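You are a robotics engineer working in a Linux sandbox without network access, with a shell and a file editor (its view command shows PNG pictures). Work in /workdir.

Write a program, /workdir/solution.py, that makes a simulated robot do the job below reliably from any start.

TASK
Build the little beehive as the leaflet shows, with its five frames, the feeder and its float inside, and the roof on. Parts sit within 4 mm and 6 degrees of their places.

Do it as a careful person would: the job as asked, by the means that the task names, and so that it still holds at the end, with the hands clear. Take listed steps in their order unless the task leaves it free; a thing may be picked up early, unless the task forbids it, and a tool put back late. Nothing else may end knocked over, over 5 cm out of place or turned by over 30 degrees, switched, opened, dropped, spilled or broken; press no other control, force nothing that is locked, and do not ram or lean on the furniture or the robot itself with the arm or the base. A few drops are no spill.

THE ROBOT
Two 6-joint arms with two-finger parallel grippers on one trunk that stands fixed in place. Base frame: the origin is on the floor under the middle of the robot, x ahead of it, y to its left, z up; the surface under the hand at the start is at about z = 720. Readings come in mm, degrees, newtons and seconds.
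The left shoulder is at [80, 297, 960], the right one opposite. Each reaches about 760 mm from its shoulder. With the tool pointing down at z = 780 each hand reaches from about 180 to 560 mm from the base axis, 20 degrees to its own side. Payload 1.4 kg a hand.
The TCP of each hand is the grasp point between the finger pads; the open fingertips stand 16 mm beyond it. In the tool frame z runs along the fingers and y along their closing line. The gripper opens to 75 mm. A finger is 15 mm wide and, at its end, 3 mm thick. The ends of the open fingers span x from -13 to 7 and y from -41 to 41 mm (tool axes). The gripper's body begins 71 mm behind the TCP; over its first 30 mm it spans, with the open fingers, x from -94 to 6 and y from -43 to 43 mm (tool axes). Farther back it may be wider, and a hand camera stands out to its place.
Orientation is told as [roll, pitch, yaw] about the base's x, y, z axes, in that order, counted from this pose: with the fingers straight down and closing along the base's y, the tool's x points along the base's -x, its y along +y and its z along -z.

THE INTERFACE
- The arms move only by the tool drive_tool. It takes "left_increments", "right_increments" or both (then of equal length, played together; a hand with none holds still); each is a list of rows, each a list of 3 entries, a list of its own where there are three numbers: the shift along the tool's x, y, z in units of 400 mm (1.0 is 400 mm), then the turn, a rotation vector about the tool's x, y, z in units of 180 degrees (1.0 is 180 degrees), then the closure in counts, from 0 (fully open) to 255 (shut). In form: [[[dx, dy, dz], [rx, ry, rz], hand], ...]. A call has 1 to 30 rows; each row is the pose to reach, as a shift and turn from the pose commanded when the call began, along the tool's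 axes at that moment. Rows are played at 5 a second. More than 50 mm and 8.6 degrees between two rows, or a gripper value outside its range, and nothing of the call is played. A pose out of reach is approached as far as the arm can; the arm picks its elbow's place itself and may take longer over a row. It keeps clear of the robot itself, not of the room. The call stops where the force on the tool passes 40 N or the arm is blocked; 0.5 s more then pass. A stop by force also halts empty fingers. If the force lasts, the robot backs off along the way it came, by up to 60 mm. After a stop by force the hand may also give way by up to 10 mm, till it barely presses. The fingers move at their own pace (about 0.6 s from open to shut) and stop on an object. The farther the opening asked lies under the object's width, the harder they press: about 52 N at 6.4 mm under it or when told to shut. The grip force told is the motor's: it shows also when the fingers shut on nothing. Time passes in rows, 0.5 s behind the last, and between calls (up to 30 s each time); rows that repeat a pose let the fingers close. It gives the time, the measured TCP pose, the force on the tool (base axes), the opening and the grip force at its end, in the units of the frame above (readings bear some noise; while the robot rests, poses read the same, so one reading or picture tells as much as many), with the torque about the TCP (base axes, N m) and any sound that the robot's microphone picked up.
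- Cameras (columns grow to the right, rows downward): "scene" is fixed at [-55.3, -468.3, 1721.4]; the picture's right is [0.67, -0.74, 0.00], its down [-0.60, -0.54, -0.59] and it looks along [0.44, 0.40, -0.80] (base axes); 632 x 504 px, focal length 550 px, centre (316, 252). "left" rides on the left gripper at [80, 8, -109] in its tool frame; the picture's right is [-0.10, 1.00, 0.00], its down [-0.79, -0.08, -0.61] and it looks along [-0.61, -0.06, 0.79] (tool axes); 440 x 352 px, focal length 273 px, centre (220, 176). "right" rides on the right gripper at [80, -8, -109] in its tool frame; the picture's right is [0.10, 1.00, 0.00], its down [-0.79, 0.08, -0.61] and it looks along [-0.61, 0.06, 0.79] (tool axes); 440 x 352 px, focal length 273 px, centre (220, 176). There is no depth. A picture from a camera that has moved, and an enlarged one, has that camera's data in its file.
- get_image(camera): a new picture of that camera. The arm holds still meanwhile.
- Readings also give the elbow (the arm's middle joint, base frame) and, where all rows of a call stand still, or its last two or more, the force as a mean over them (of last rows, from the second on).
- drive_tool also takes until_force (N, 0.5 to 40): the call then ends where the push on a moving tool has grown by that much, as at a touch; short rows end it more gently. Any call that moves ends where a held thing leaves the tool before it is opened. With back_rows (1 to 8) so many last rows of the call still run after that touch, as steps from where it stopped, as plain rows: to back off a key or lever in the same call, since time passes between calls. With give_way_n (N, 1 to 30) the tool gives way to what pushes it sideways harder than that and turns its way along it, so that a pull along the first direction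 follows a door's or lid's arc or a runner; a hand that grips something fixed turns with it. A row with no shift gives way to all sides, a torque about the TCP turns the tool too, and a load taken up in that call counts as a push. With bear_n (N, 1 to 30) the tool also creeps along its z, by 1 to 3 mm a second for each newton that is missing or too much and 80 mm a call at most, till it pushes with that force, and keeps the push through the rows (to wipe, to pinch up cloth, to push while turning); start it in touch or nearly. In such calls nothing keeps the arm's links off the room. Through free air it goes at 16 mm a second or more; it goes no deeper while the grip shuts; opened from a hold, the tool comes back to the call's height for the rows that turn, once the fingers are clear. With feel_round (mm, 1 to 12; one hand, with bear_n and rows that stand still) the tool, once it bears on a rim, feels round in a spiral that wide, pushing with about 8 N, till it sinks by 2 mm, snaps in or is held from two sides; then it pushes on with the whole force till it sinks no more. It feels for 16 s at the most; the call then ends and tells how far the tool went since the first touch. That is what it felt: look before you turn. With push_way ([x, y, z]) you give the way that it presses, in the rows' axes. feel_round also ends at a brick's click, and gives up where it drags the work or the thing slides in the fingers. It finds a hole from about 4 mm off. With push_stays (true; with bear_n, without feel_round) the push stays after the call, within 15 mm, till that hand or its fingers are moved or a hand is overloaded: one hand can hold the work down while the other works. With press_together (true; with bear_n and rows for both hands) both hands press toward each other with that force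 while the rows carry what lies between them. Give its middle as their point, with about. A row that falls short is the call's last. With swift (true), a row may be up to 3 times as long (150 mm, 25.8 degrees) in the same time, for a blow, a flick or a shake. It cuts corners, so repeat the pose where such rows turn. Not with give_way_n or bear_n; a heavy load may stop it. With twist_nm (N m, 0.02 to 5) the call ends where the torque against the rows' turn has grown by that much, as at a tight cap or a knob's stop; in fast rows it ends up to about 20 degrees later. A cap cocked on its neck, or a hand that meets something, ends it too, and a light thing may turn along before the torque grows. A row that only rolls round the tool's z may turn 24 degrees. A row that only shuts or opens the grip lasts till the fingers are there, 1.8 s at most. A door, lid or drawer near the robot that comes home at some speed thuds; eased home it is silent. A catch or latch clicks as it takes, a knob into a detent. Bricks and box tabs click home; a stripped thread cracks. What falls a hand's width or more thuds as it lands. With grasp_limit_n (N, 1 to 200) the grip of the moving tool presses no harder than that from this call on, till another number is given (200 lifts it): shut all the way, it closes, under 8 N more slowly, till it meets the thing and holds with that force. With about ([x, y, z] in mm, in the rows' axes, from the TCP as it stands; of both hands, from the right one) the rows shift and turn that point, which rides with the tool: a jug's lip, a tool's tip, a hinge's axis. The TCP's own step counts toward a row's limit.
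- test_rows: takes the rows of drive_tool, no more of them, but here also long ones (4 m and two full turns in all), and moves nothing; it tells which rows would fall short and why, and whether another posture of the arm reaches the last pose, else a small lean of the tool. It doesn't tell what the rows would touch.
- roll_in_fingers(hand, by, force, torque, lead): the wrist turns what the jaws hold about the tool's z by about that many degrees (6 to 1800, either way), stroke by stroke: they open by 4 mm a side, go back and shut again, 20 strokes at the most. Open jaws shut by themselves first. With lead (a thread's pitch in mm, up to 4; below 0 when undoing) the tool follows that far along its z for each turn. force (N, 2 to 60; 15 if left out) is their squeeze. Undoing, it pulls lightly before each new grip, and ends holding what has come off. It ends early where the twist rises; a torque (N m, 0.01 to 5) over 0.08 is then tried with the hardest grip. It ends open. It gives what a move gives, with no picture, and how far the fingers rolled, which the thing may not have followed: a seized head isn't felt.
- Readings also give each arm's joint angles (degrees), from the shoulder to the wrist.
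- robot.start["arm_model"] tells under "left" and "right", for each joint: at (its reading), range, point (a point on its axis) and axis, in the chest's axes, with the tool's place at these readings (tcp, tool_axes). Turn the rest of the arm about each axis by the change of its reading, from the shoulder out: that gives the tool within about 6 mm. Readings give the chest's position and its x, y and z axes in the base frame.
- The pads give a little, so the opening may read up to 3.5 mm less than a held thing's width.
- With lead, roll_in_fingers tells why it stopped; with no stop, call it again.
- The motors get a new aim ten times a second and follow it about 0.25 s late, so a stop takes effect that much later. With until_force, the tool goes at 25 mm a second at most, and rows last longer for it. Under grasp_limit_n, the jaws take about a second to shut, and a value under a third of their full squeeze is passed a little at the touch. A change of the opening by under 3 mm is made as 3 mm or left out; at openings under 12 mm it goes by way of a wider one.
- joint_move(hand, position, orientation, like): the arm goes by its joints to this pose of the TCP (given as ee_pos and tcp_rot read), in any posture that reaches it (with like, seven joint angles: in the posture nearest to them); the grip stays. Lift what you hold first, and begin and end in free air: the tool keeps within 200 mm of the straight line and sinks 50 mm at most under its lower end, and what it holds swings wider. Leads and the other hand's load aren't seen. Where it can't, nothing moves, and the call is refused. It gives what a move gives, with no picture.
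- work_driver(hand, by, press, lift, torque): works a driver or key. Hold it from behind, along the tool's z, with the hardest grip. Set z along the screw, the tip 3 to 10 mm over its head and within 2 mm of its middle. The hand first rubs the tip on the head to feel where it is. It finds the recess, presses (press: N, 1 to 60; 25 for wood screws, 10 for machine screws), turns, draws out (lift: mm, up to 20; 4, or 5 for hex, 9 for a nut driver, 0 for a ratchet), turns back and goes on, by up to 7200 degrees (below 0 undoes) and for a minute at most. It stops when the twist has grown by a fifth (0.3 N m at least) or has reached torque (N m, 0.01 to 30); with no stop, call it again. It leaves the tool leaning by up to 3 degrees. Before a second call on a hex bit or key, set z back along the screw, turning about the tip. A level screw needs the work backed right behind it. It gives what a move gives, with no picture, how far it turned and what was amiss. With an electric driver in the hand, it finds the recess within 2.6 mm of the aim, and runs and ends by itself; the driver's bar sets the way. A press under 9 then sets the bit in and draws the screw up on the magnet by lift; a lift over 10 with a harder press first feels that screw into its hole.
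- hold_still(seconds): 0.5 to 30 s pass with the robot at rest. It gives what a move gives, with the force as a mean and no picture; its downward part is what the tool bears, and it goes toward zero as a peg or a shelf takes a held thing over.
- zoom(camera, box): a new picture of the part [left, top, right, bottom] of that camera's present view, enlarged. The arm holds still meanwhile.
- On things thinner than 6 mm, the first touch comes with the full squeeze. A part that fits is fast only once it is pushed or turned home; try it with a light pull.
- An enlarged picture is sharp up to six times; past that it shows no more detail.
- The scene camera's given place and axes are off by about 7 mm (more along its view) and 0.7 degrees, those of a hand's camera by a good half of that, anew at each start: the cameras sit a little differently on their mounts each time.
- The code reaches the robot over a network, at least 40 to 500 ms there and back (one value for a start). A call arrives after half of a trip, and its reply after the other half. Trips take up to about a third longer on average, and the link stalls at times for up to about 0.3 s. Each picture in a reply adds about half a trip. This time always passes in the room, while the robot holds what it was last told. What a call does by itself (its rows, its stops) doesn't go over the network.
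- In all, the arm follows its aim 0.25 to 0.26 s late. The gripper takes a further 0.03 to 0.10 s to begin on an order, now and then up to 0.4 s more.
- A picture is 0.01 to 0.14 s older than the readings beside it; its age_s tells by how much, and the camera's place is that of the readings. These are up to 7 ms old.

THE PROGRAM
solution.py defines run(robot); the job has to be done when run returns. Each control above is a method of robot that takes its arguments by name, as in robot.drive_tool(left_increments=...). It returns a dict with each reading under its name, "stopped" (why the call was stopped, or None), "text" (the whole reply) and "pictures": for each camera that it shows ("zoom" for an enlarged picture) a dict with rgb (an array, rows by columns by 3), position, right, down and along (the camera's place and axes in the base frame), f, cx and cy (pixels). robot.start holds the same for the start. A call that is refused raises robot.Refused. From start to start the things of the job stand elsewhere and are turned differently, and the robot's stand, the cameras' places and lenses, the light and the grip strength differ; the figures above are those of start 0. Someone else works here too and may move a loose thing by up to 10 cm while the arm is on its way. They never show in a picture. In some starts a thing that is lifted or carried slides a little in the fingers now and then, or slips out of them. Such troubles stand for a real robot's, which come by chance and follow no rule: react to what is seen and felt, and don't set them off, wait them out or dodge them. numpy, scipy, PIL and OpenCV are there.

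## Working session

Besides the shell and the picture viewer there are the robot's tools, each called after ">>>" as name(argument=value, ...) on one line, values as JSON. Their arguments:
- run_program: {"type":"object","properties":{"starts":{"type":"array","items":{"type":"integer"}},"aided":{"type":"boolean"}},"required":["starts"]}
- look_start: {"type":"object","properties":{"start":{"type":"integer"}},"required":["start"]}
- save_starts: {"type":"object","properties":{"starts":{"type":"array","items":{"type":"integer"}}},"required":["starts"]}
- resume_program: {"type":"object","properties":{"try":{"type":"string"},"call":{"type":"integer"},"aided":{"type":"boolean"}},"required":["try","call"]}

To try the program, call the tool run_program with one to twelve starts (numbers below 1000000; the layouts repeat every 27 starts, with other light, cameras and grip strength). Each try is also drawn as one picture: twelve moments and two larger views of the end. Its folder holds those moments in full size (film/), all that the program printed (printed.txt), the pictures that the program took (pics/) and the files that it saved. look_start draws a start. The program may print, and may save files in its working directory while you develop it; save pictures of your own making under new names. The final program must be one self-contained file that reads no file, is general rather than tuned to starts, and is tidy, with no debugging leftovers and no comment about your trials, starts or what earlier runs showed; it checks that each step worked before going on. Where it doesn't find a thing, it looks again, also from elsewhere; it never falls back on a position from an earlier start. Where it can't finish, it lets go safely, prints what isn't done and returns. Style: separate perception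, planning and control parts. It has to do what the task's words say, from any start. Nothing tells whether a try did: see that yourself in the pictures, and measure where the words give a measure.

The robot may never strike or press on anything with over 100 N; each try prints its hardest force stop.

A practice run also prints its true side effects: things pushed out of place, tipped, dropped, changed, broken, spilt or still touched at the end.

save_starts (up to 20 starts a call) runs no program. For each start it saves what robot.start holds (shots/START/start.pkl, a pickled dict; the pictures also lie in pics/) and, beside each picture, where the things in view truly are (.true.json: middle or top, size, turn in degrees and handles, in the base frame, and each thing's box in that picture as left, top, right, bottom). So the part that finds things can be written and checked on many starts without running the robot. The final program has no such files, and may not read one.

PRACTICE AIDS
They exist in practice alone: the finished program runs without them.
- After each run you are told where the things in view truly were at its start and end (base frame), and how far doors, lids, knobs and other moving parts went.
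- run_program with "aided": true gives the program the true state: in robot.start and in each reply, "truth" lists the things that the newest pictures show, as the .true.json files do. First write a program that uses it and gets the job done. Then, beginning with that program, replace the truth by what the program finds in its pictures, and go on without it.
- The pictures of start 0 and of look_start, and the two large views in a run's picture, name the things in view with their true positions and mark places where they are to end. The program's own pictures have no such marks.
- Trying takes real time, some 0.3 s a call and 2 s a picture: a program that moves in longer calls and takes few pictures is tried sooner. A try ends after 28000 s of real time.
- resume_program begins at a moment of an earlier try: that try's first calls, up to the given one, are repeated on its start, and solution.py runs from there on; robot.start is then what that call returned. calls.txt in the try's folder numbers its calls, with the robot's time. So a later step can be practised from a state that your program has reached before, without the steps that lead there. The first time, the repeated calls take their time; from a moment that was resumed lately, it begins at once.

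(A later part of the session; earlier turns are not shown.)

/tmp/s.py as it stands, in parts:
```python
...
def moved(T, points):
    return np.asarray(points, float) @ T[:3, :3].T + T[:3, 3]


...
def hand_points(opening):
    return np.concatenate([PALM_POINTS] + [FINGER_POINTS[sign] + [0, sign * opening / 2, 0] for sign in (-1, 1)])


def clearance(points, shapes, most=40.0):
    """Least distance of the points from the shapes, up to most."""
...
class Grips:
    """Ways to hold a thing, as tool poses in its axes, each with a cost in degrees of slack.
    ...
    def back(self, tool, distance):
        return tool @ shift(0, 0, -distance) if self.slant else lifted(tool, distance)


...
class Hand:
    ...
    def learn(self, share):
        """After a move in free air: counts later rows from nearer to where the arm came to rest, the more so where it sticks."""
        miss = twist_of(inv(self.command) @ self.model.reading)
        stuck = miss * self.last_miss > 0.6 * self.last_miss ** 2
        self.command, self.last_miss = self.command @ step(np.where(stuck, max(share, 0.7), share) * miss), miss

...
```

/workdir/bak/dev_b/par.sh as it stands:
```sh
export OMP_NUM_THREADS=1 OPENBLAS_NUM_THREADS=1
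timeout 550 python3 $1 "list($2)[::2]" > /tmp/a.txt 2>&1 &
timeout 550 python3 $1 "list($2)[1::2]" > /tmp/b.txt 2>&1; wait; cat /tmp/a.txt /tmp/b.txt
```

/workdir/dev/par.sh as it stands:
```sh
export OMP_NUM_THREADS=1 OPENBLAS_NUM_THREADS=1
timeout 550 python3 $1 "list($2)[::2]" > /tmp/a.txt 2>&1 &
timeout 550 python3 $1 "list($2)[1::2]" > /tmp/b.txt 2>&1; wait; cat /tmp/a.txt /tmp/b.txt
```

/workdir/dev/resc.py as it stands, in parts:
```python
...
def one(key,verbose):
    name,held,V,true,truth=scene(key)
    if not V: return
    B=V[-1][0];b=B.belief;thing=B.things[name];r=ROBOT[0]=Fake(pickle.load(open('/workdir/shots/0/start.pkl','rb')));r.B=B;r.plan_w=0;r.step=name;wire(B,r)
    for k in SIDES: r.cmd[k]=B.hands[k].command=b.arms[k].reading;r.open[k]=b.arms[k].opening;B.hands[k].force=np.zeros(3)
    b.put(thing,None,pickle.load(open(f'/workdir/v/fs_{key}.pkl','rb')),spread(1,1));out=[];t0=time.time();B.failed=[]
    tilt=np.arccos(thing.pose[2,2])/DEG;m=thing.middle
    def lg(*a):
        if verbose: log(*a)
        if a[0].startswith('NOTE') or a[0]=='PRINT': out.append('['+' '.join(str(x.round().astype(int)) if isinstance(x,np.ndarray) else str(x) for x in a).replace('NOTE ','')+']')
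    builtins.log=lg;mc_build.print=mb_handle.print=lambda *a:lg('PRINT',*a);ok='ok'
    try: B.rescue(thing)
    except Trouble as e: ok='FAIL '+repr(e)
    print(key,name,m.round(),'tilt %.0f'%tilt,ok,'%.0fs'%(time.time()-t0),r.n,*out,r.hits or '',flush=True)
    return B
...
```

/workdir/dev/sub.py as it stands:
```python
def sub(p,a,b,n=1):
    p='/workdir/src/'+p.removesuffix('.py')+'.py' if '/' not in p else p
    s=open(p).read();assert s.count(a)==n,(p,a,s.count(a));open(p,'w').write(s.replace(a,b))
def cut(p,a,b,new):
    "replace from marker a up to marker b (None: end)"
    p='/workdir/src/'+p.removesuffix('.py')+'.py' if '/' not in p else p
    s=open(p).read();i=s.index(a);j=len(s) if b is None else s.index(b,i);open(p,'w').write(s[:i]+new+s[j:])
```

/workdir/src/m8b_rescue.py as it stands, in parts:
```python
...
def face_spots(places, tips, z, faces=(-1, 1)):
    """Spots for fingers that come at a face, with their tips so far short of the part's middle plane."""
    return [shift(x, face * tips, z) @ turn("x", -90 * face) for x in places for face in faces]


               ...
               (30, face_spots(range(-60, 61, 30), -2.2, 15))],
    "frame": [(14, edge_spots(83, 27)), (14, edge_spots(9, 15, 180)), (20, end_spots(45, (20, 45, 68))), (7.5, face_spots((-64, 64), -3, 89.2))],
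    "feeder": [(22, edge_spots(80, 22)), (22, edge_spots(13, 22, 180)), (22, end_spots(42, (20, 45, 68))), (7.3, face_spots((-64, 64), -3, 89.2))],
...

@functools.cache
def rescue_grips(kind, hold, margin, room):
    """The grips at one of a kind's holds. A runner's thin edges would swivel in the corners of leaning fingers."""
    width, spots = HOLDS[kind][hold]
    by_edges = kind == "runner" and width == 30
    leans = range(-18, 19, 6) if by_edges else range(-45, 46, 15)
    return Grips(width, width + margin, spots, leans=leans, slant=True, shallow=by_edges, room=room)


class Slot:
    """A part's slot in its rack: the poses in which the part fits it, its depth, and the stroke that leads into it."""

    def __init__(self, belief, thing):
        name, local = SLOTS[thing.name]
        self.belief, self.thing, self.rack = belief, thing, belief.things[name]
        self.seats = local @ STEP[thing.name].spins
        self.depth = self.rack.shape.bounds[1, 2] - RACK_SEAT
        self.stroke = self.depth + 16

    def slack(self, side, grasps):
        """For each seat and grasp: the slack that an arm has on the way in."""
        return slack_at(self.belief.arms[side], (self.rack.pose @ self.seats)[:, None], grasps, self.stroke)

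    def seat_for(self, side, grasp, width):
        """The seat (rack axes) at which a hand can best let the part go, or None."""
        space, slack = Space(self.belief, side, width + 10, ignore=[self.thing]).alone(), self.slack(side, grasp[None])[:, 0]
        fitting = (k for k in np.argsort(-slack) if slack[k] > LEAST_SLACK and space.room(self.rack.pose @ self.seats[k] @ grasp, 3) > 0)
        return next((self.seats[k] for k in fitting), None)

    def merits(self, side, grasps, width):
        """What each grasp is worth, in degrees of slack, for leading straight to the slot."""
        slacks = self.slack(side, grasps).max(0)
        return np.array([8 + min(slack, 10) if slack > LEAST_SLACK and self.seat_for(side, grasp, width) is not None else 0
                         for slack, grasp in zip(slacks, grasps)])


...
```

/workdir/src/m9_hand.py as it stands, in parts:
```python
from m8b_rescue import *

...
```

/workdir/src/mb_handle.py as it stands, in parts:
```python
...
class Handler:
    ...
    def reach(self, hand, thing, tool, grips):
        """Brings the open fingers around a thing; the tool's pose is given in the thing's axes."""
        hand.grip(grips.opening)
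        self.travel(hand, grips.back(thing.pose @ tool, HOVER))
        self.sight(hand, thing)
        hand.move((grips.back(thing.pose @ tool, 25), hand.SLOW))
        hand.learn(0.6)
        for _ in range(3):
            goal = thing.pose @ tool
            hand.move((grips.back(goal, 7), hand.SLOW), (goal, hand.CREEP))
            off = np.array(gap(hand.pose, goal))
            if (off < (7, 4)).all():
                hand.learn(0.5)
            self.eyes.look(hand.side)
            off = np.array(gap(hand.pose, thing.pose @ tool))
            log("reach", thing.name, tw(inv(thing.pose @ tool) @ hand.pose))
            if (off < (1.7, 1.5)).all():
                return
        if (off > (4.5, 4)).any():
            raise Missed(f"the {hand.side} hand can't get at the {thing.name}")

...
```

>>> run_program(starts=[310,311], aided=true)

```text
start 310: the program ran to its end; ended at 619 s after 323 calls; force stops 0; side effects: none; picture: runs/058_start310/film.png
truly, at the start (base frame, mm): hive floor middle [353.0, 139.0, 785.0], turned -88.0 degrees; hive end wall middle [375.0, 530.0, 785.0], turned -90.0 degrees; hive end wall middle [375.0, 493.0, 785.0], turned -90.0 degrees; hive front wall middle [375.0, 450.0, 785.0], turned 0.0 degrees; hive back wall middle [375.0, 397.0, 785.0], turned 0.0 degrees; notched runner middle [375.0, 353.0, 743.0], turned 0.0 degrees; notched runner middle [375.0, 320.0, 743.0], turned 0.0 degrees; comb frame middle [405.0, -22.0, 774.0], turned -90.0 degrees; comb frame middle [405.0, -62.0, 774.0], turned -90.0 degrees; comb frame middle [405.0, -102.0, 774.0], turned -90.0 degrees; comb frame middle [405.0, -142.0, 774.0], turned -90.0 degrees; comb frame middle [405.0, -182.0, 774.0], turned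 -90.0 degrees; syrup feeder middle [405.0, -222.0, 774.0], turned -90.0 degrees; feeder float middle [262.0, -96.0, 726.0], turned -138.0 degrees; crown board middle [331.0, 718.0, 734.0], turned 96.0 degrees; hive roof middle [400.0, -424.0, 754.0], turned 117.0 degrees
truly, at the end (base frame, mm): hive floor middle [352.0, 139.0, 785.0], turned -88.0 degrees; hive end wall middle [375.0, 532.0, 786.0], turned -90.0 degrees; hive end wall middle [376.0, 493.0, 785.0], turned -90.0 degrees; hive front wall middle [375.0, 450.0, 785.0], turned 0.0 degrees; hive back wall middle [375.0, 397.0, 785.0], turned 0.0 degrees; notched runner middle [375.0, 353.0, 743.0], turned 0.0 degrees; notched runner middle [375.0, 320.0, 743.0], turned 0.0 degrees; comb frame middle [405.0, -21.0, 774.0], turned -90.0 degrees; comb frame middle [405.0, -62.0, 774.0], turned -90.0 degrees; comb frame middle [405.0, -102.0, 774.0], turned -90.0 degrees; comb frame middle [405.0, -142.0, 774.0], turned -90.0 degrees; comb frame middle [405.0, -182.0, 774.0], turned -90.0 degrees; syrup feeder middle [405.0, -222.0, 774.0], turned -90.0 degrees; feeder float middle [262.0, -96.0, 726.0], turned -138.0 degrees; crown board middle [331.0, 718.0, 734.0], turned 96.0 degrees; hive roof middle [400.0, -424.0, 754.0], turned 117.0 degrees
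204 feeder True [ 2.59 -2.44 -0.69  0.  ]
263 frame 1 True [ 2.3  -1.8  -0.38  0.  ]
322 end wall 1 True [ 3.52 -3.13 -0.6   0.  ]

start 311: the program ran to its end; ended at 656 s after 289 calls; force stops 2, the hardest at 49 N; side effects: none; picture: runs/058_start311/film.png
truly, at the start (base frame, mm): hive floor middle [460.0, 91.0, 785.0], turned -179.0 degrees; hive end wall middle [425.0, 480.0, 785.0], turned -90.0 degrees; hive end wall middle [425.0, 443.0, 785.0], turned -90.0 degrees; hive front wall middle [425.0, 400.0, 785.0], turned 0.0 degrees; hive back wall middle [425.0, 347.0, 785.0], turned 0.0 degrees; notched runner middle [425.0, 303.0, 743.0], turned 0.0 degrees; notched runner middle [425.0, 270.0, 743.0], turned 0.0 degrees; comb frame middle [455.0, -72.0, 774.0], turned -90.0 degrees; comb frame middle [455.0, -112.0, 774.0], turned -90.0 degrees; comb frame middle [455.0, -152.0, 774.0], turned -90.0 degrees; comb frame middle [455.0, -192.0, 774.0], turned -90.0 degrees; comb frame middle [455.0, -232.0, 774.0], turned -90.0 degrees; syrup feeder middle [455.0, -272.0, 774.0], turned -90.0 degrees; feeder float middle [255.0, -231.0, 726.0], turned -132.0 degrees; entrance block middle [241.0, 257.0, 735.0], turned -162.0 degrees; crown board middle [426.0, 672.0, 734.0], turned -127.0 degrees
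truly, at the end (base frame, mm): hive floor middle [460.0, 91.0, 785.0], turned -179.0 degrees; hive end wall middle [425.0, 480.0, 785.0], turned -90.0 degrees; hive end wall middle [425.0, 443.0, 785.0], turned -90.0 degrees; hive front wall middle [425.0, 400.0, 785.0], turned 0.0 degrees; hive back wall middle [425.0, 347.0, 785.0], turned 0.0 degrees; notched runner middle [425.0, 270.0, 743.0], turned 0.0 degrees; comb frame middle [456.0, -72.0, 774.0], turned -90.0 degrees; comb frame middle [455.0, -112.0, 774.0], turned -90.0 degrees; comb frame middle [455.0, -152.0, 774.0], turned -90.0 degrees; comb frame middle [455.0, -192.0, 774.0], turned -90.0 degrees; comb frame middle [455.0, -232.0, 774.0], turned -90.0 degrees; syrup feeder middle [455.0, -272.0, 774.0], turned -90.0 degrees; feeder float middle [255.0, -231.0, 726.0], turned -132.0 degrees; entrance block middle [241.0, 257.0, 735.0], turned -162.0 degrees; crown board middle [426.0, 672.0, 734.0], turned -127.0 degrees; feed hole cork middle [276.0, -13.0, 732.0], turned 82.0 degrees
198 frame 1 True [-6.41 -2.88 -0.31  0.  ]
288 feeder True [-7.41 -2.53 -0.58  0.  ]
crash
```

```bash
cd /workdir/runs; for s in 310 311; do echo "--- $s"; grep -v "front\|survey" 058_start$s/log.txt | cut -c1-200; done
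```

```text
--- 310
0 == start t=0
116 reach feeder 0.4 0.7 0.5 0.0 0.2 -0.1
119 in hand 21.3 0.1 -0.2 1.2 -0.2 0.0 0.2
120 NOTE fall feeder h 87 d 90
123 == fallen feeder t=312
126 choose feeder 0.01/118 0.01/119 0.01/129
126 NOTE refound feeder True None 373.6 -307.4 858.4 -2.7 -0.2 23.3
135 choose feeder 0.81/312 0.80/309 0.80/307 0.69/282 0.67/286 0.68/284 0.42/329 0.40/296 0.40/323 0.43/323
135 NOTE traced feeder 395.3 -315.7 791.1 tilt 83
135 NOTE rescue feeder right 7.3 17.3 68.1 -12.5 89.2 -89.4 -11.8 11.8
141 reach feeder 1.5 -1.2 1.3 0.1 0.2 -0.0
143 reach feeder -0.4 -0.1 -0.7 -0.2 0.1 0.1
148 in hand 7.0 0.8 -0.1 -0.9 -0.4 0.1 0.1
148 NOTE hand over right 385.0 -90.9 1030.8 -6.9 85.5 -73.3 -52.0 -0.0 -0.9 -0.0 30.0 0.0
157 reach feeder 1.1 -1.3 0.1 0.0 -0.0 0.3
161 in hand 21.8 0.6 -0.2 1.1 0.2 -0.0 0.2
161 NOTE hand over left 424.1 45.3 1030.8 76.6 24.7 -38.6 17.9 0.0 95.5 178.5 -0.0 23.5
172 reach feeder -0.2 1.1 -1.3 -0.1 0.2 0.2
176 in hand 21.3 0.2 -0.2 -1.4 -0.1 0.7 0.0
178 watch left 0.60 best 0.60 scene 7.40
187 align 0.6 -1.1 0.4 -0.1 -0.2 0.0 0.17
190 align 1.2 0.0 -1.5 -0.2 -0.3 -0.1 0.15
193 align -0.8 1.0 1.8 0.0 0.2 -0.2 0.14
196 align 0.3 0.6 -0.0 0.1 0.2 -0.2 0.14
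199 pushed 0.2 0.2 2.2 0.1 0.2 -0.1
202 down 0.4 0.1 0.1 0.1 0.1 -0.1
204 RESULT feeder True 2.6 -2.4 -0.7 0.0
213 reach frame 1 0.2 -0.1 -0.6 0.1 -0.0 0.0
216 in hand 13.0 0.3 -0.0 -0.1 0.1 0.1 -0.1
217 NOTE fall frame 1 h 66 d 27
220 == fallen frame 1 t=585
223 choose frame 1 0.20/203 0.13/250 0.31/225
223 NOTE refound frame 1 True None 404.3 4.3 836.4 -0.7 0.3 -2.7
232 choose frame 1 0.76/473 0.76/473 0.76/471 0.67/466 0.65/464 0.65/462 0.66/465 0.77/473 0.48/326 0.48/399
232 NOTE traced frame 1 430.3 16.1 766.2 tilt 0
232 NOTE rescue frame 1 left 14 32 38.3 -0.0 94.3 166.3 -0.0 -68.9
238 reach frame 1 0.0 2.1 -1.3 0.1 -0.3 -0.2
240 reach frame 1 -0.7 0.2 0.7 -0.1 -0.1 0.1
245 in hand 13.0 -1.0 -0.1 0.2 -0.0 -0.1 -0.1
247 watch right 0.58 best 0.55 scene 1.09
255 align -0.5 -0.7 0.4 -0.2 -0.1 0.1 0.18
258 pushed -0.3 -0.3 2.5 -0.2 -0.1 0.1
261 down 0.1 -0.4 -0.5 -0.2 -0.1 0.1
263 RESULT frame 1 True 2.3 -1.8 -0.4 0.0
271 reach end wall 1 0.0 0.4 -0.7 0.3 0.1 -0.3
274 in hand 9.3 0.2 -0.1 0.6 0.0 -0.1 0.1
275 NOTE fall end wall 1 h 36 d 6
278 == fallen end wall 1 t=736
281 choose end wall 1 0.04/90 0.04/91 0.05/94
281 NOTE refound end wall 1 True None 374.2 495.3 807.0 -3.2 0.0 -3.2
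290 choose end wall 1 0.75/177 0.75/180 0.75/179 0.74/179 0.74/177 0.74/178 0.74/177 0.74/178 0.75/177 0.74/181
290 choose end wall 2 0.86/88 0.16/192 0.10/197
290 NOTE traced end wall 1 346.4 501.5 806.2 tilt 34
290 NOTE rescue end wall 1 left 10 28 -68.9 0.0 103.0 0.0 120.0 0.0
296 reach end wall 1 -0.2 -0.7 -0.7 0.1 -0.0 -0.0
301 in hand 9.3 -0.2 -0.0 -0.9 0.4 -0.6 0.2
303 watch right 0.81 best 0.82 scene 1.07
311 align -0.5 -0.1 -1.0 -0.2 0.1 0.3 0.63
314 pushed -0.2 0.5 20.5 -0.0 0.1 0.3
317 align 0.4 -0.1 -0.7 -0.1 0.2 0.3 0.60
320 down 0.9 0.4 -0.0 -0.2 -0.0 0.0
322 RESULT end wall 1 True 3.5 -3.1 0.4 0.0
--- 311
0 == start t=0
108 reach frame 1 0.0 0.4 -1.0 -0.0 -0.4 0.2
111 in hand 13.1 1.4 -0.1 0.4 -0.0 -0.1 0.0
112 NOTE fall frame 1 h 85 d 100
113 !!  ['heard: thud']
115 == fallen frame 1 t=321
118 choose frame 1 0.04/202 0.03/233 0.30/218
118 NOTE refound frame 1 True None 419.0 24.9 859.2 2.6 -0.3 1.5
127 choose frame 1 0.77/549 0.77/546 0.77/540 0.77/541 0.77/550 0.72/527 0.72/533 0.72/527 0.72/523 0.56/570
127 NOTE traced frame 1 316.6 81.8 738.9 tilt 102
127 NOTE rescue frame 1 left 7.5 17.5 -59.9 -12.5 89.2 -89.4 -11.8 11.8
133 reach frame 1 -0.4 0.7 -12.8 0.7 1.8 -0.3
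134 !! stopped in row 4 (left hand): the force on the tool passed its limit at 48 N (the readings are from after the  []
135 reach frame 1 0.5 0.3 -14.3 0.1 1.1 -0.3
136 !! stopped in row 4 (left hand): the force on the tool passed its limit at 49 N (the readings are from after the  []
137 reach frame 1 0.2 0.3 -13.8 -0.4 1.4 -0.2
138 PRINT the left hand can't get at the frame 1
151 choose frame 1 0.80/452 0.80/455 0.80/456 0.80/452 0.80/458 0.78/446 0.78/447 0.78/437 0.49/406 0.35/474
151 NOTE traced frame 1 318.0 81.1 738.7 tilt 102
151 NOTE rescue frame 1 left 7.5 25.5 68.1 -12.5 89.2 15.7 -119.3 -119.3
157 reach frame 1 -0.1 0.5 -0.8 -0.5 -0.2 -0.2
162 in hand 6.8 -0.3 -0.2 -0.0 -0.2 -0.3 0.0
162 NOTE hand over left 384.7 -7.7 960.8 -87.3 -31.1 98.7 -62.0 0.0 96.9 0.0 150.0 0.0
172 reach frame 1 1.1 -0.7 -0.4 0.4 0.5 0.2
176 in hand 13.3 0.7 0.1 -1.7 0.4 1.0 -0.2
178 watch left 0.50 best 0.47 scene 0.62
187 align 0.4 2.2 1.3 0.3 0.0 0.1 0.18
190 align -0.9 0.5 0.1 0.1 0.1 0.1 0.16
193 pushed -0.9 0.9 3.0 0.1 0.2 0.1
196 down 0.2 0.2 -0.2 -0.0 -0.2 -0.0
198 RESULT frame 1 True -6.4 -2.9 -0.3 0.0
206 reach feeder -1.5 0.1 0.6 0.2 -0.2 0.3
209 in hand 21.3 -0.8 -0.2 1.2 0.3 -0.3 0.3
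210 NOTE fall feeder h 88 d 100
211 !!  ['heard: thud']
213 == fallen feeder t=652
216 choose feeder 0.02/140 0.03/148 0.05/139
216 NOTE refound feeder True None 375.8 -316.6 862.0 -2.6 -0.4 32.3
225 choose feeder 0.81/140 0.82/141 0.67/173 0.64/168 0.70/158 0.41/137 0.44/155 0.47/154 0.46/160 0.46/151
225 NOTE traced feeder 250.6 -404.8 731.7 tilt 90
225 NOTE rescue feeder right 7.3 25.3 64.0 13.0 89.2 0.0 127.3 -127.3
231 reach feeder -0.5 -1.3 1.1 -0.5 -0.2 -0.0
233 reach feeder -0.7 0.8 0.2 -0.6 -0.1 -0.4
238 in hand 6.9 -0.9 0.5 0.4 0.4 -0.3 -0.0
238 NOTE hand over right 305.0 -90.9 1030.8 85.9 6.9 75.3 -39.9 -0.0 -2.5 23.5 0.0 -178.5
248 reach feeder -3.4 -1.3 0.5 0.2 -0.3 0.1
250 reach feeder 0.6 2.4 -1.2 -0.3 0.3 0.1
252 reach feeder -0.0 0.9 -0.9 -0.2 0.2 0.0
256 in hand 21.6 1.0 0.1 -1.0 0.0 0.4 -0.2
256 NOTE hand over left 424.1 -74.7 1030.8 29.5 -91.5 108.1 52.0 -0.0 93.9 173.9 -0.0 -46.6
266 reach feeder -0.1 1.0 -0.4 -0.2 0.3 0.1
270 in hand 21.4 -0.5 -0.1 -0.1 -0.2 0.4 0.3
272 watch left 0.61 best 0.60 scene 0.77
280 align 0.3 0.0 -0.2 0.2 -0.3 0.0 0.16
283 pushed 0.3 0.2 2.2 0.3 0.3 0.3
286 down -0.3 0.2 0.6 -0.0 0.2 0.3
288 RESULT feeder True -7.4 -2.5 -0.6 0.0
289 Traceback (most recent call last):
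  File "/workdir/dev/drop.py", line 53, in practise
    if name is not None: let_fall(B,name,rng,h,d,way);save(B,'fallen '+name)
                         ~~~~~~~~^^^^^^^^^^^^^^^^^^^^
  File "/workdir/dev/drop.py", line 6, in let_fall
    B.failed=[];B.take(thing,plan);hand=B.hands[plan.side]
                ~~~~~~^^^^^^^^^^^^
  File "/workdir/src/mc_build.py", line 67, in take
    keep_off = room_for(plan.side, plan.way[::max(1, len(plan.way) // 8)] + plan.way[-1:], thing, plan.held)
                        ^^^^^^^^^
AttributeError: 'NoneType' object has no attribute 'side'
```

View /workdir/runs/058_start311/film.png

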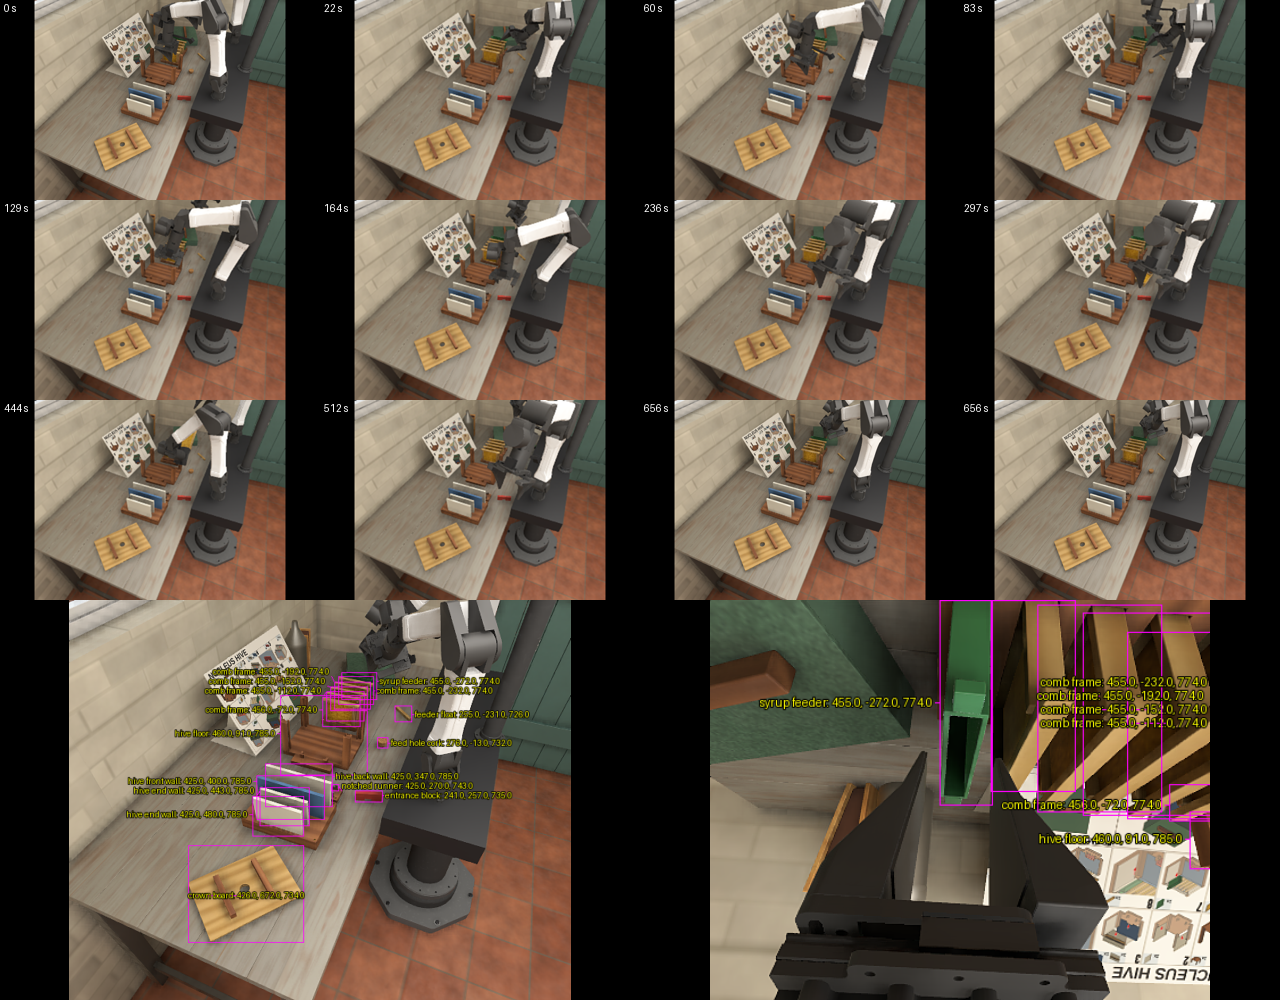

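```bash
cd /workdir/runs; python3 - <<'EOF'
import glob,re
n=0
for f in sorted(glob.glob('0[345]*_start*/log.txt')):
    L=open(f).read().split('\n')
    for i,l in enumerate(L):
        if ' reach ' in l:
            n+=1;v=[float(x) for x in l.split()[-6:]]
            if (v[0]**2+v[1]**2+v[2]**2)**.5>6: print(f[:-8],l,'|',L[i+1][:70])
print(n)
EOF
cd /workdir; sed -n 1,80p src/m2_shapes.py
```

```text
046_start170 691 reach cork 11.5 -5.3 0.8 1.0 1.7 -0.4 | 693 reach cork 10.4 -6.2 1.8 1.5 1.9 -0.6
046_start170 693 reach cork 10.4 -6.2 1.8 1.5 1.9 -0.6 | 695 reach cork 11.0 -7.0 1.5 1.3 1.9 -0.8
046_start170 695 reach cork 11.0 -7.0 1.5 1.3 1.9 -0.8 | 695 PRINT the right hand can't get at the cork
058_start311 133 reach frame 1 -0.4 0.7 -12.8 0.7 1.8 -0.3 | 134 !! stopped in row 4 (left hand): the force on the tool passed its 
058_start311 135 reach frame 1 0.5 0.3 -14.3 0.1 1.1 -0.3 | 136 !! stopped in row 4 (left hand): the force on the tool passed its 
058_start311 137 reach frame 1 0.2 0.3 -13.8 -0.4 1.4 -0.2 | 138 PRINT the left hand can't get at the frame 1
2911
from m1_base import *

# ======================================================================================
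# Shapes of the kit and of the robot: unions of boxes. A part's origin is the middle of its
# foot, x runs along it, z is up. The hive's front is its -y side.
# ======================================================================================

# Colour of a top and of a side face as (red - green, blue - green, brightness), all logarithmic
# and counted from the table's colour, and the spread of the first two.
MATERIALS = {
    "table": ((0, 0, 0), (0, 0, -0.5), 0.045),
    "white": ((-0.04, 0.03, 0.33), (0, -0.02, -0.22), 0.05),
    "blue": ((-0.35, 0.34, -0.19), (-0.28, 0.30, -0.67), 0.08),
    "wood": ((0.31, -0.23, -0.35), (0.34, -0.28, -0.72), 0.06),
    "pine": ((0.15, -0.35, 0.07), (0.19, -0.39, -0.54), 0.065),
    "cork": ((0.21, -0.31, 0.0), (0.24, -0.35, -0.55), 0.065),
    "comb": ((0.33, -0.84, -1.0), (0.33, -0.84, -1.3), 0.16),
    "green": ((-0.52, -0.30, -0.26), (-0.49, -0.38, -1.04), 0.11),
    "felt": ((-0.26, -0.11, -0.41), (-0.25, -0.11, -0.56), 0.055),
    "red": ((0.74, -0.05, -0.25), (0.75, -0.09, -0.65), 0.11),
    "steel": ((-0.05, 0.08, 0.1), (0.10, -0.07, -0.7), 0.13),
    "paint": ((-0.05, 0.11, -0.6), (-0.05, 0.11, -1.1), 0.07),
    "robot": ((-0.05, 0.09, -0.8), (-0.05, 0.09, -1.1), 0.07),
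}
MATERIAL = {name: k for k, name in enumerate(MATERIALS)}
COLOUR = np.array([m[:2] for m in MATERIALS.values()], np.float32)
COLOUR_SPREAD = np.array([m[2] for m in MATERIALS.values()], np.float32)
SAMPLE_STEP = 1.5


class Shape:
    """Boxes, and samples of the edges that a camera can see on them."""

    def __init__(self, boxes, lines=None):
        spans = np.array([b[:3] for b in boxes], float)
        self.low, self.high = spans.min(2), spans.max(2)
        self.material = np.array([MATERIAL[b[3]] for b in boxes])
        self._enclose(np.r_[self.low, self.high])
        runs = list(self._box_edges()) if lines is None else [self._line(*line) for line in lines]
        runs = [run for run in runs if len(run[0])]
        self.points = np.concatenate([run[0] for run in runs] + [np.zeros((0, 3))])
        self.along = np.concatenate([np.tile(run[1], (len(run[0]), 1)) for run in runs] + [np.zeros((0, 3))])
        self.edge = np.repeat(np.arange(len(runs)), [len(run[0]) for run in runs]).astype(int)

    def _enclose(self, points):
        self.bounds = np.array([points.min(0), points.max(0)])
        self.middle = self.bounds.mean(0)
        self.corners = np.array(list(itertools.product(*self.bounds.T)))

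    @staticmethod
    def _line(a, b):
        a, b = np.array(a, float), np.array(b, float)
        length = np.linalg.norm(b - a)
        count = max(1, round(length / SAMPLE_STEP))
        return a + np.outer((np.arange(count) + 0.5) / count, b - a), (b - a) / length

    def _box_edges(self):
        """The stretches of the boxes' edges where the surface of the union bends."""
        for low, high in zip(self.low, self.high):
            for axis, su, sv in itertools.product(range(3), (-1, 1), (-1, 1)):
                u, v = np.eye(3)[(axis + 1) % 3] * su, np.eye(3)[(axis + 2) % 3] * sv
                start = np.where(u + v > 0, high, low)
                points, along = self._line(start, np.where(np.arange(3) == axis, high, start))
                beside, other, across = (self.distance(points + 0.05 * d) <= 0 for d in (u - v, v - u, u + v))
                convex, concave = ~(beside | other | across), across & (beside != other)
                rounding = 0.15 * (u + v) * convex[:, None]
                yield (points - rounding)[convex | concave], along

    def distance(self, points):
        """Distance of points from the shape, below zero inside."""
        out = np.maximum(self.low - points[:, None], points[:, None] - self.high)
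        return (np.linalg.norm(np.maximum(out, 0), axis=2) + np.minimum(out.max(2), 0)).min(1)

    def boxed(self, T):
        """The shape that holds the boxes and its pose, if this one has pose T."""
        return self, T


class Toppled(Shape):
    """A former shape, turned by a yaw and tipped over onto the bench with its top toward +x; axes are its former ones."""
```

```bash
cd /workdir; cat > /tmp/e4.py <<'EOF'
import sys;sys.path.insert(0,'/workdir/dev')
from sub import *
f='m8b_rescue'
sub(f,"face_spots((-64, 64), -3, 89.2)","face_spots((-66, 66), -3, 89.2)",2)
cut(f,"@functools.cache","class Slot",'''@functools.cache
def rescue_grips(kind, hold, margin, room):
    """The grips at one of a kind's holds that come in clear of the part itself."""
    (width, spots), part = HOLDS[kind][hold], [(SHAPES[kind], np.eye(4))]
    by_edges = kind == "runner" and width == 30  # its thin edges would swivel in the corners of steeply leaning fingers
    grips = Grips(width, width + margin, spots, leans=range(-18, 19, 6) if by_edges else range(-45, 46, 15), slant=True, shallow=by_edges, room=room)
    hand = hand_points(grips.opening)
    clear = [all(clearance(moved(grips.back(tool, back), hand), part, 4) > 3 for back in range(0, 25, 4)) for tool in grips.open]
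    grips.held, grips.open, grips.costs = grips.held[clear], grips.open[clear], grips.costs[clear]
    return grips


''')
sub('mb_handle',"""            off = np.array(gap(hand.pose, goal))
            if (off < (7, 4)).all():
                hand.learn(0.5)
""","""            off = np.array(gap(hand.pose, goal))
            if off[0] > 9:
                break
            if (off < (7, 4)).all():
                hand.learn(0.5)
""")
EOF
python3 /tmp/e4.py; cd dev; OMP_NUM_THREADS=1 python3 - <<'EOF'
from lab import *
for kind,H in HOLDS.items():
    print(kind,[[len(rescue_grips(kind,h,m,1.5).held) for m in (18,8)] for h in range(len(H))])
EOF
bash par.sh resc.py KEYS 2>&1 | cut -c1-230 | grep -v "ok [12]s 1[46]"
```

```text
end wall [[70, 70], [70, 70], [84, 84]]
runner [[70, 70], [70, 70], [28, 28], [140, 140]]
frame [[68, 34], [70, 46], [84, 84], [20, 20]]
feeder [[68, 68], [68, 68], [84, 84], [20, 20]]
back wall [[64, 64], [70, 70], [44, 44], [0, 0]]
front wall [[64, 64], [70, 70], [44, 44], [0, 0]]
300.0 runner 1 [425. 294. 722.] tilt 91 FAIL Lost('no way to take up the runner 1 as it lies') 1s 0 
300.2 feeder [ 389. -255.  745.] tilt 72 ok 5s 31 [rescue feeder right 7.3 25.3 [ 66 -13  89   0 127 127]] [hand over right [ 380 -121  947  -23   57  -37] [-33   0   2   0  45   0]] [hand over left [432 -81 947  61  17 -58] [ 40 
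302.1 back wall [344. 187. 765.] tilt 63 ok 3s 15 [rescue back wall left 10 28 [ 72   0 115   0 150   0]] 
303.1 front wall [441. 353. 745.] tilt 118 FAIL Lost('no way to take up the front wall as it lies') 1s 0 
304.0 runner 1 [464. 117. 722.] tilt 90 FAIL Lost('no way to take up the runner 1 as it lies') 0s 0 
306.1 end wall 2 [479. 617. 733.] tilt 94 FAIL Lost('no way to take up the end wall 2 as it lies') 1s 0 
307.1 back wall [443. 211. 749.] tilt 116 FAIL Lost('no way to take up the back wall as it lies') 0s 0 
308.0 runner 1 [446. 237. 722.] tilt 90 FAIL Lost('no way to take up the runner 1 as it lies') 0s 0 
309.2 feeder [ 458. -297.  759.] tilt 57 ok 3s 31 [rescue feeder right 7.3 25.3 [ -77    8   89  -42  101 -101]] [hand over right [ 383  -94 1029   77   24   63] [  11    0    2   69    0 -166]] [hand over left [ 432  -81 1017   1
301.1 end wall 2 [383. 587. 750.] tilt 105 FAIL Lost('no way to take up the end wall 2 as it lies') 0s 0 
302.0 runner 1 [314. 127. 749.] tilt 0 ok 5s 32 [rescue runner 1 left 3.8 21.8 [-60   0  38   0 180   0]] [hand over left [ 425  -14 1037  -17  -91  -97] [  81    0   -1   69    0 -166]] [hand over right [ 424  107 1033  -19  -68 
303.2 feeder [ 327. -215.  743.] tilt 76 ok 3s 22 [rescue feeder right 7.3 25.3 [-66  13  89  90   0   0]] [hand over right [ 336 -144 1000  -11   38  127] [ 55   0  91 166   0 -69]] 
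304.1 end wall 2 [453. 392. 771.] tilt 140 FAIL Lost('no way to take up the end wall 2 as it lies') 0s 0 
306.0 runner 1 [466. 293. 733.] tilt 65 ok 4s 31 [rescue runner 1 left 30 38 [60 14 15 90  0  0]] [hand over left [409 111 967   7  85  73] [-78   0  -4   0  30   0]] [hand over right [ 341  -15 1037  -77   25   39] [ 60   0  38 1
```

```bash
cd /workdir/runs; python3 - <<'EOF'
import glob,re
for f in sorted(glob.glob('0[2345]*_start*/log.txt')):
    if f[:3] in('057','058'): continue
    L=open(f).read().split('\n')
    for i,l in enumerate(L):
        if 'refound' in l: print(f[:-8],l[:90],'|',' '.join(w for w in L[i-1].split() if '/' in w)[:90])
EOF
python3 - <<'EOF'
import glob,re,numpy as np,collections
D=collections.defaultdict(list)
for f in sorted(glob.glob('/workdir/runs/0[45]*_start*/log.txt')):
    L=open(f).read().split('\n')
    for i,l in enumerate(L):
        if ' placed ' in l and 'choose' in L[i-1]:
            w=L[i-1].split();name=' '.join(x for x in w[2:] if '/' not in x and not x.isdigit());D[name].append(max(float(x.split('/')[0]) for x in w if '/' in x))
for k,v in D.items(): print(k,len(v),np.percentile(v,[0,5,25,50]).round(2))
EOF
```

```text
027_start10 271 NOTE refound front wall wall rack -15.8 53.6 22.5 -0.2 8.8 -0.0 | 0.88/854 0.88/848 0.88/865
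027_start10 701 NOTE refound float None 331.9 -209.2 722.3 -2.2 -1.3 67.7 | 0.91/97 0.87/100 0.86/103
028_start12 330 NOTE refound runner 2 runner rack 1.0 33.1 6.2 -0.6 -1.2 -0.1 | 0.90/67 0.83/68 0.90/67
028_start27 220 NOTE refound back wall wall rack 1.0 -0.1 8.1 -0.2 0.0 -0.1 | 0.86/512 0.86/511 0.86/512
028_start27 783 NOTE refound roof None 427.2 -360.0 720.1 -0.1 -0.0 111.5 | 0.90/330 0.89/331 0.50/377
028_start29 658 NOTE refound float None 383.2 -120.3 720.0 -0.0 0.0 91.8 | 0.00/136 0.00/156 0.00/153
028_start29 709 NOTE refound crown board None 503.5 762.2 716.3 1.4 6.4 155.6 | 0.51/697 0.52/707 0.46/722
028_start34 360 NOTE refound runner 2 runner rack -0.0 32.8 8.1 -7.5 -0.0 -0.1 | 0.86/277 0.85/281 0.85/279
028_start34 648 NOTE refound float None 278.9 -303.3 720.3 -1.4 -0.5 72.8 | 0.77/116 0.77/130 0.78/123
028_start6 317 NOTE refound runner 1 runner rack 6.6 -0.0 10.4 -0.4 -4.7 -0.3 | 0.86/68 0.84/65 0.86/66
031_start54 498 NOTE refound frame 4 frame rack -13.8 -120.2 13.0 -0.1 5.8 -0.4 | 0.85/415 0.85/417 0.85/418
031_start58 653 NOTE refound crown board None 457.2 723.9 719.9 -0.0 -0.0 159.5 | 0.87/866
034_start83 136 NOTE refound end wall 2 wall rack -0.7 127.5 7.9 -0.2 0.1 0.2 | 0.91/303 0.91/303 0.90/304
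034_start83 337 NOTE refound runner 2 runner rack -0.7 32.9 8.4 0.2 -0.0 -0.0 | 0.86/210 0.86/209 0.86/207
034_start93 645 NOTE refound crown board None 342.5 698.3 720.0 -0.0 -0.0 -160.7 | 0.82/386
041_start108 394 NOTE refound runner 2 runner rack 0.5 32.9 7.2 -0.1 -0.2 0.0 | 0.89/156 0.89/156 0.89/156
041_start119 396 NOTE refound runner 2 runner rack 0.2 33.2 7.4 0.4 0.0 0.0 | 0.83/295 0.84/300 0.84/301
041_start119 810 NOTE refound roof None 401.2 -457.5 719.9 -0.0 0.0 66.0 | 0.88/587
044_start141 211 NOTE refound back wall wall rack 0.9 0.1 8.1 -0.1 0.0 0.0 | 0.87/688 0.87/690 0.87/687
046_start167 101 NOTE refound cork None 493.0 -66.0 720.0 -0.0 -0.0 -1.8 | 0.04/65
046_start173 422 NOTE refound frame 3 frame rack -14.6 -78.4 14.3 0.1 6.1 -0.7 | 0.82/465 0.82/465 0.81/461
046_start175 323 NOTE refound runner 1 runner rack 0.0 0.5 7.3 0.4 0.4 0.0 | 0.87/385 0.81/368 0.86/384
046_start175 366 NOTE refound runner 2 runner rack -0.3 33.6 7.3 -1.1 -0.1 0.1 | 0.91/318 0.91/316 0.91/319
050_start168 534 NOTE refound frame 5 frame rack -0.8 -160.8 7.7 -0.1 -0.0 -0.1 | 0.87/113 0.55/128 0.87/113
050_start218 344 NOTE refound runner 1 runner rack 0.0 0.4 7.8 -0.6 -0.0 0.1 | 0.89/212 0.87/210 0.88/209
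051_start224 438 NOTE refound runner 2 runner rack 0.4 35.1 16.1 7.8 -0.3 -6.1 | 0.40/191 0.47/180 0.41/181
052_start225 665 NOTE refound crown board None 410.1 709.8 720.0 -0.0 0.0 37.1 | 0.88/960
052_start225 763 NOTE refound roof None 545.5 -423.6 720.0 -0.0 0.0 48.0 | 0.86/577
055_start45 213 NOTE refound back wall wall rack -0.5 0.9 8.2 2.2 -0.1 -0.1 | 0.81/597 0.81/601 0.81/597
055_start45 225 NOTE refound back wall wall rack 0.8 -0.0 8.1 -0.2 0.0 -0.2 | 0.86/513 0.86/511 0.86/513
frame 349 [0.53 0.69 0.74 0.77]
end wall 155 [0.74 0.86 0.88 0.89]
back wall 77 [0.81 0.83 0.86 0.87]
front wall 80 [0.64 0.68 0.73 0.77]
entrance block 79 [0.73 0.79 0.84 0.86]
runner 141 [0.64 0.73 0.77 0.8 ]
feeder 69 [0.58 0.66 0.71 0.74]
float 68 [0.   0.   0.02 0.46]
crown board 69 [0.85 0.86 0.88 0.89]
cork 69 [0.73 0.85 0.9  0.91]
roof 65 [0.83 0.85 0.86 0.88]
```

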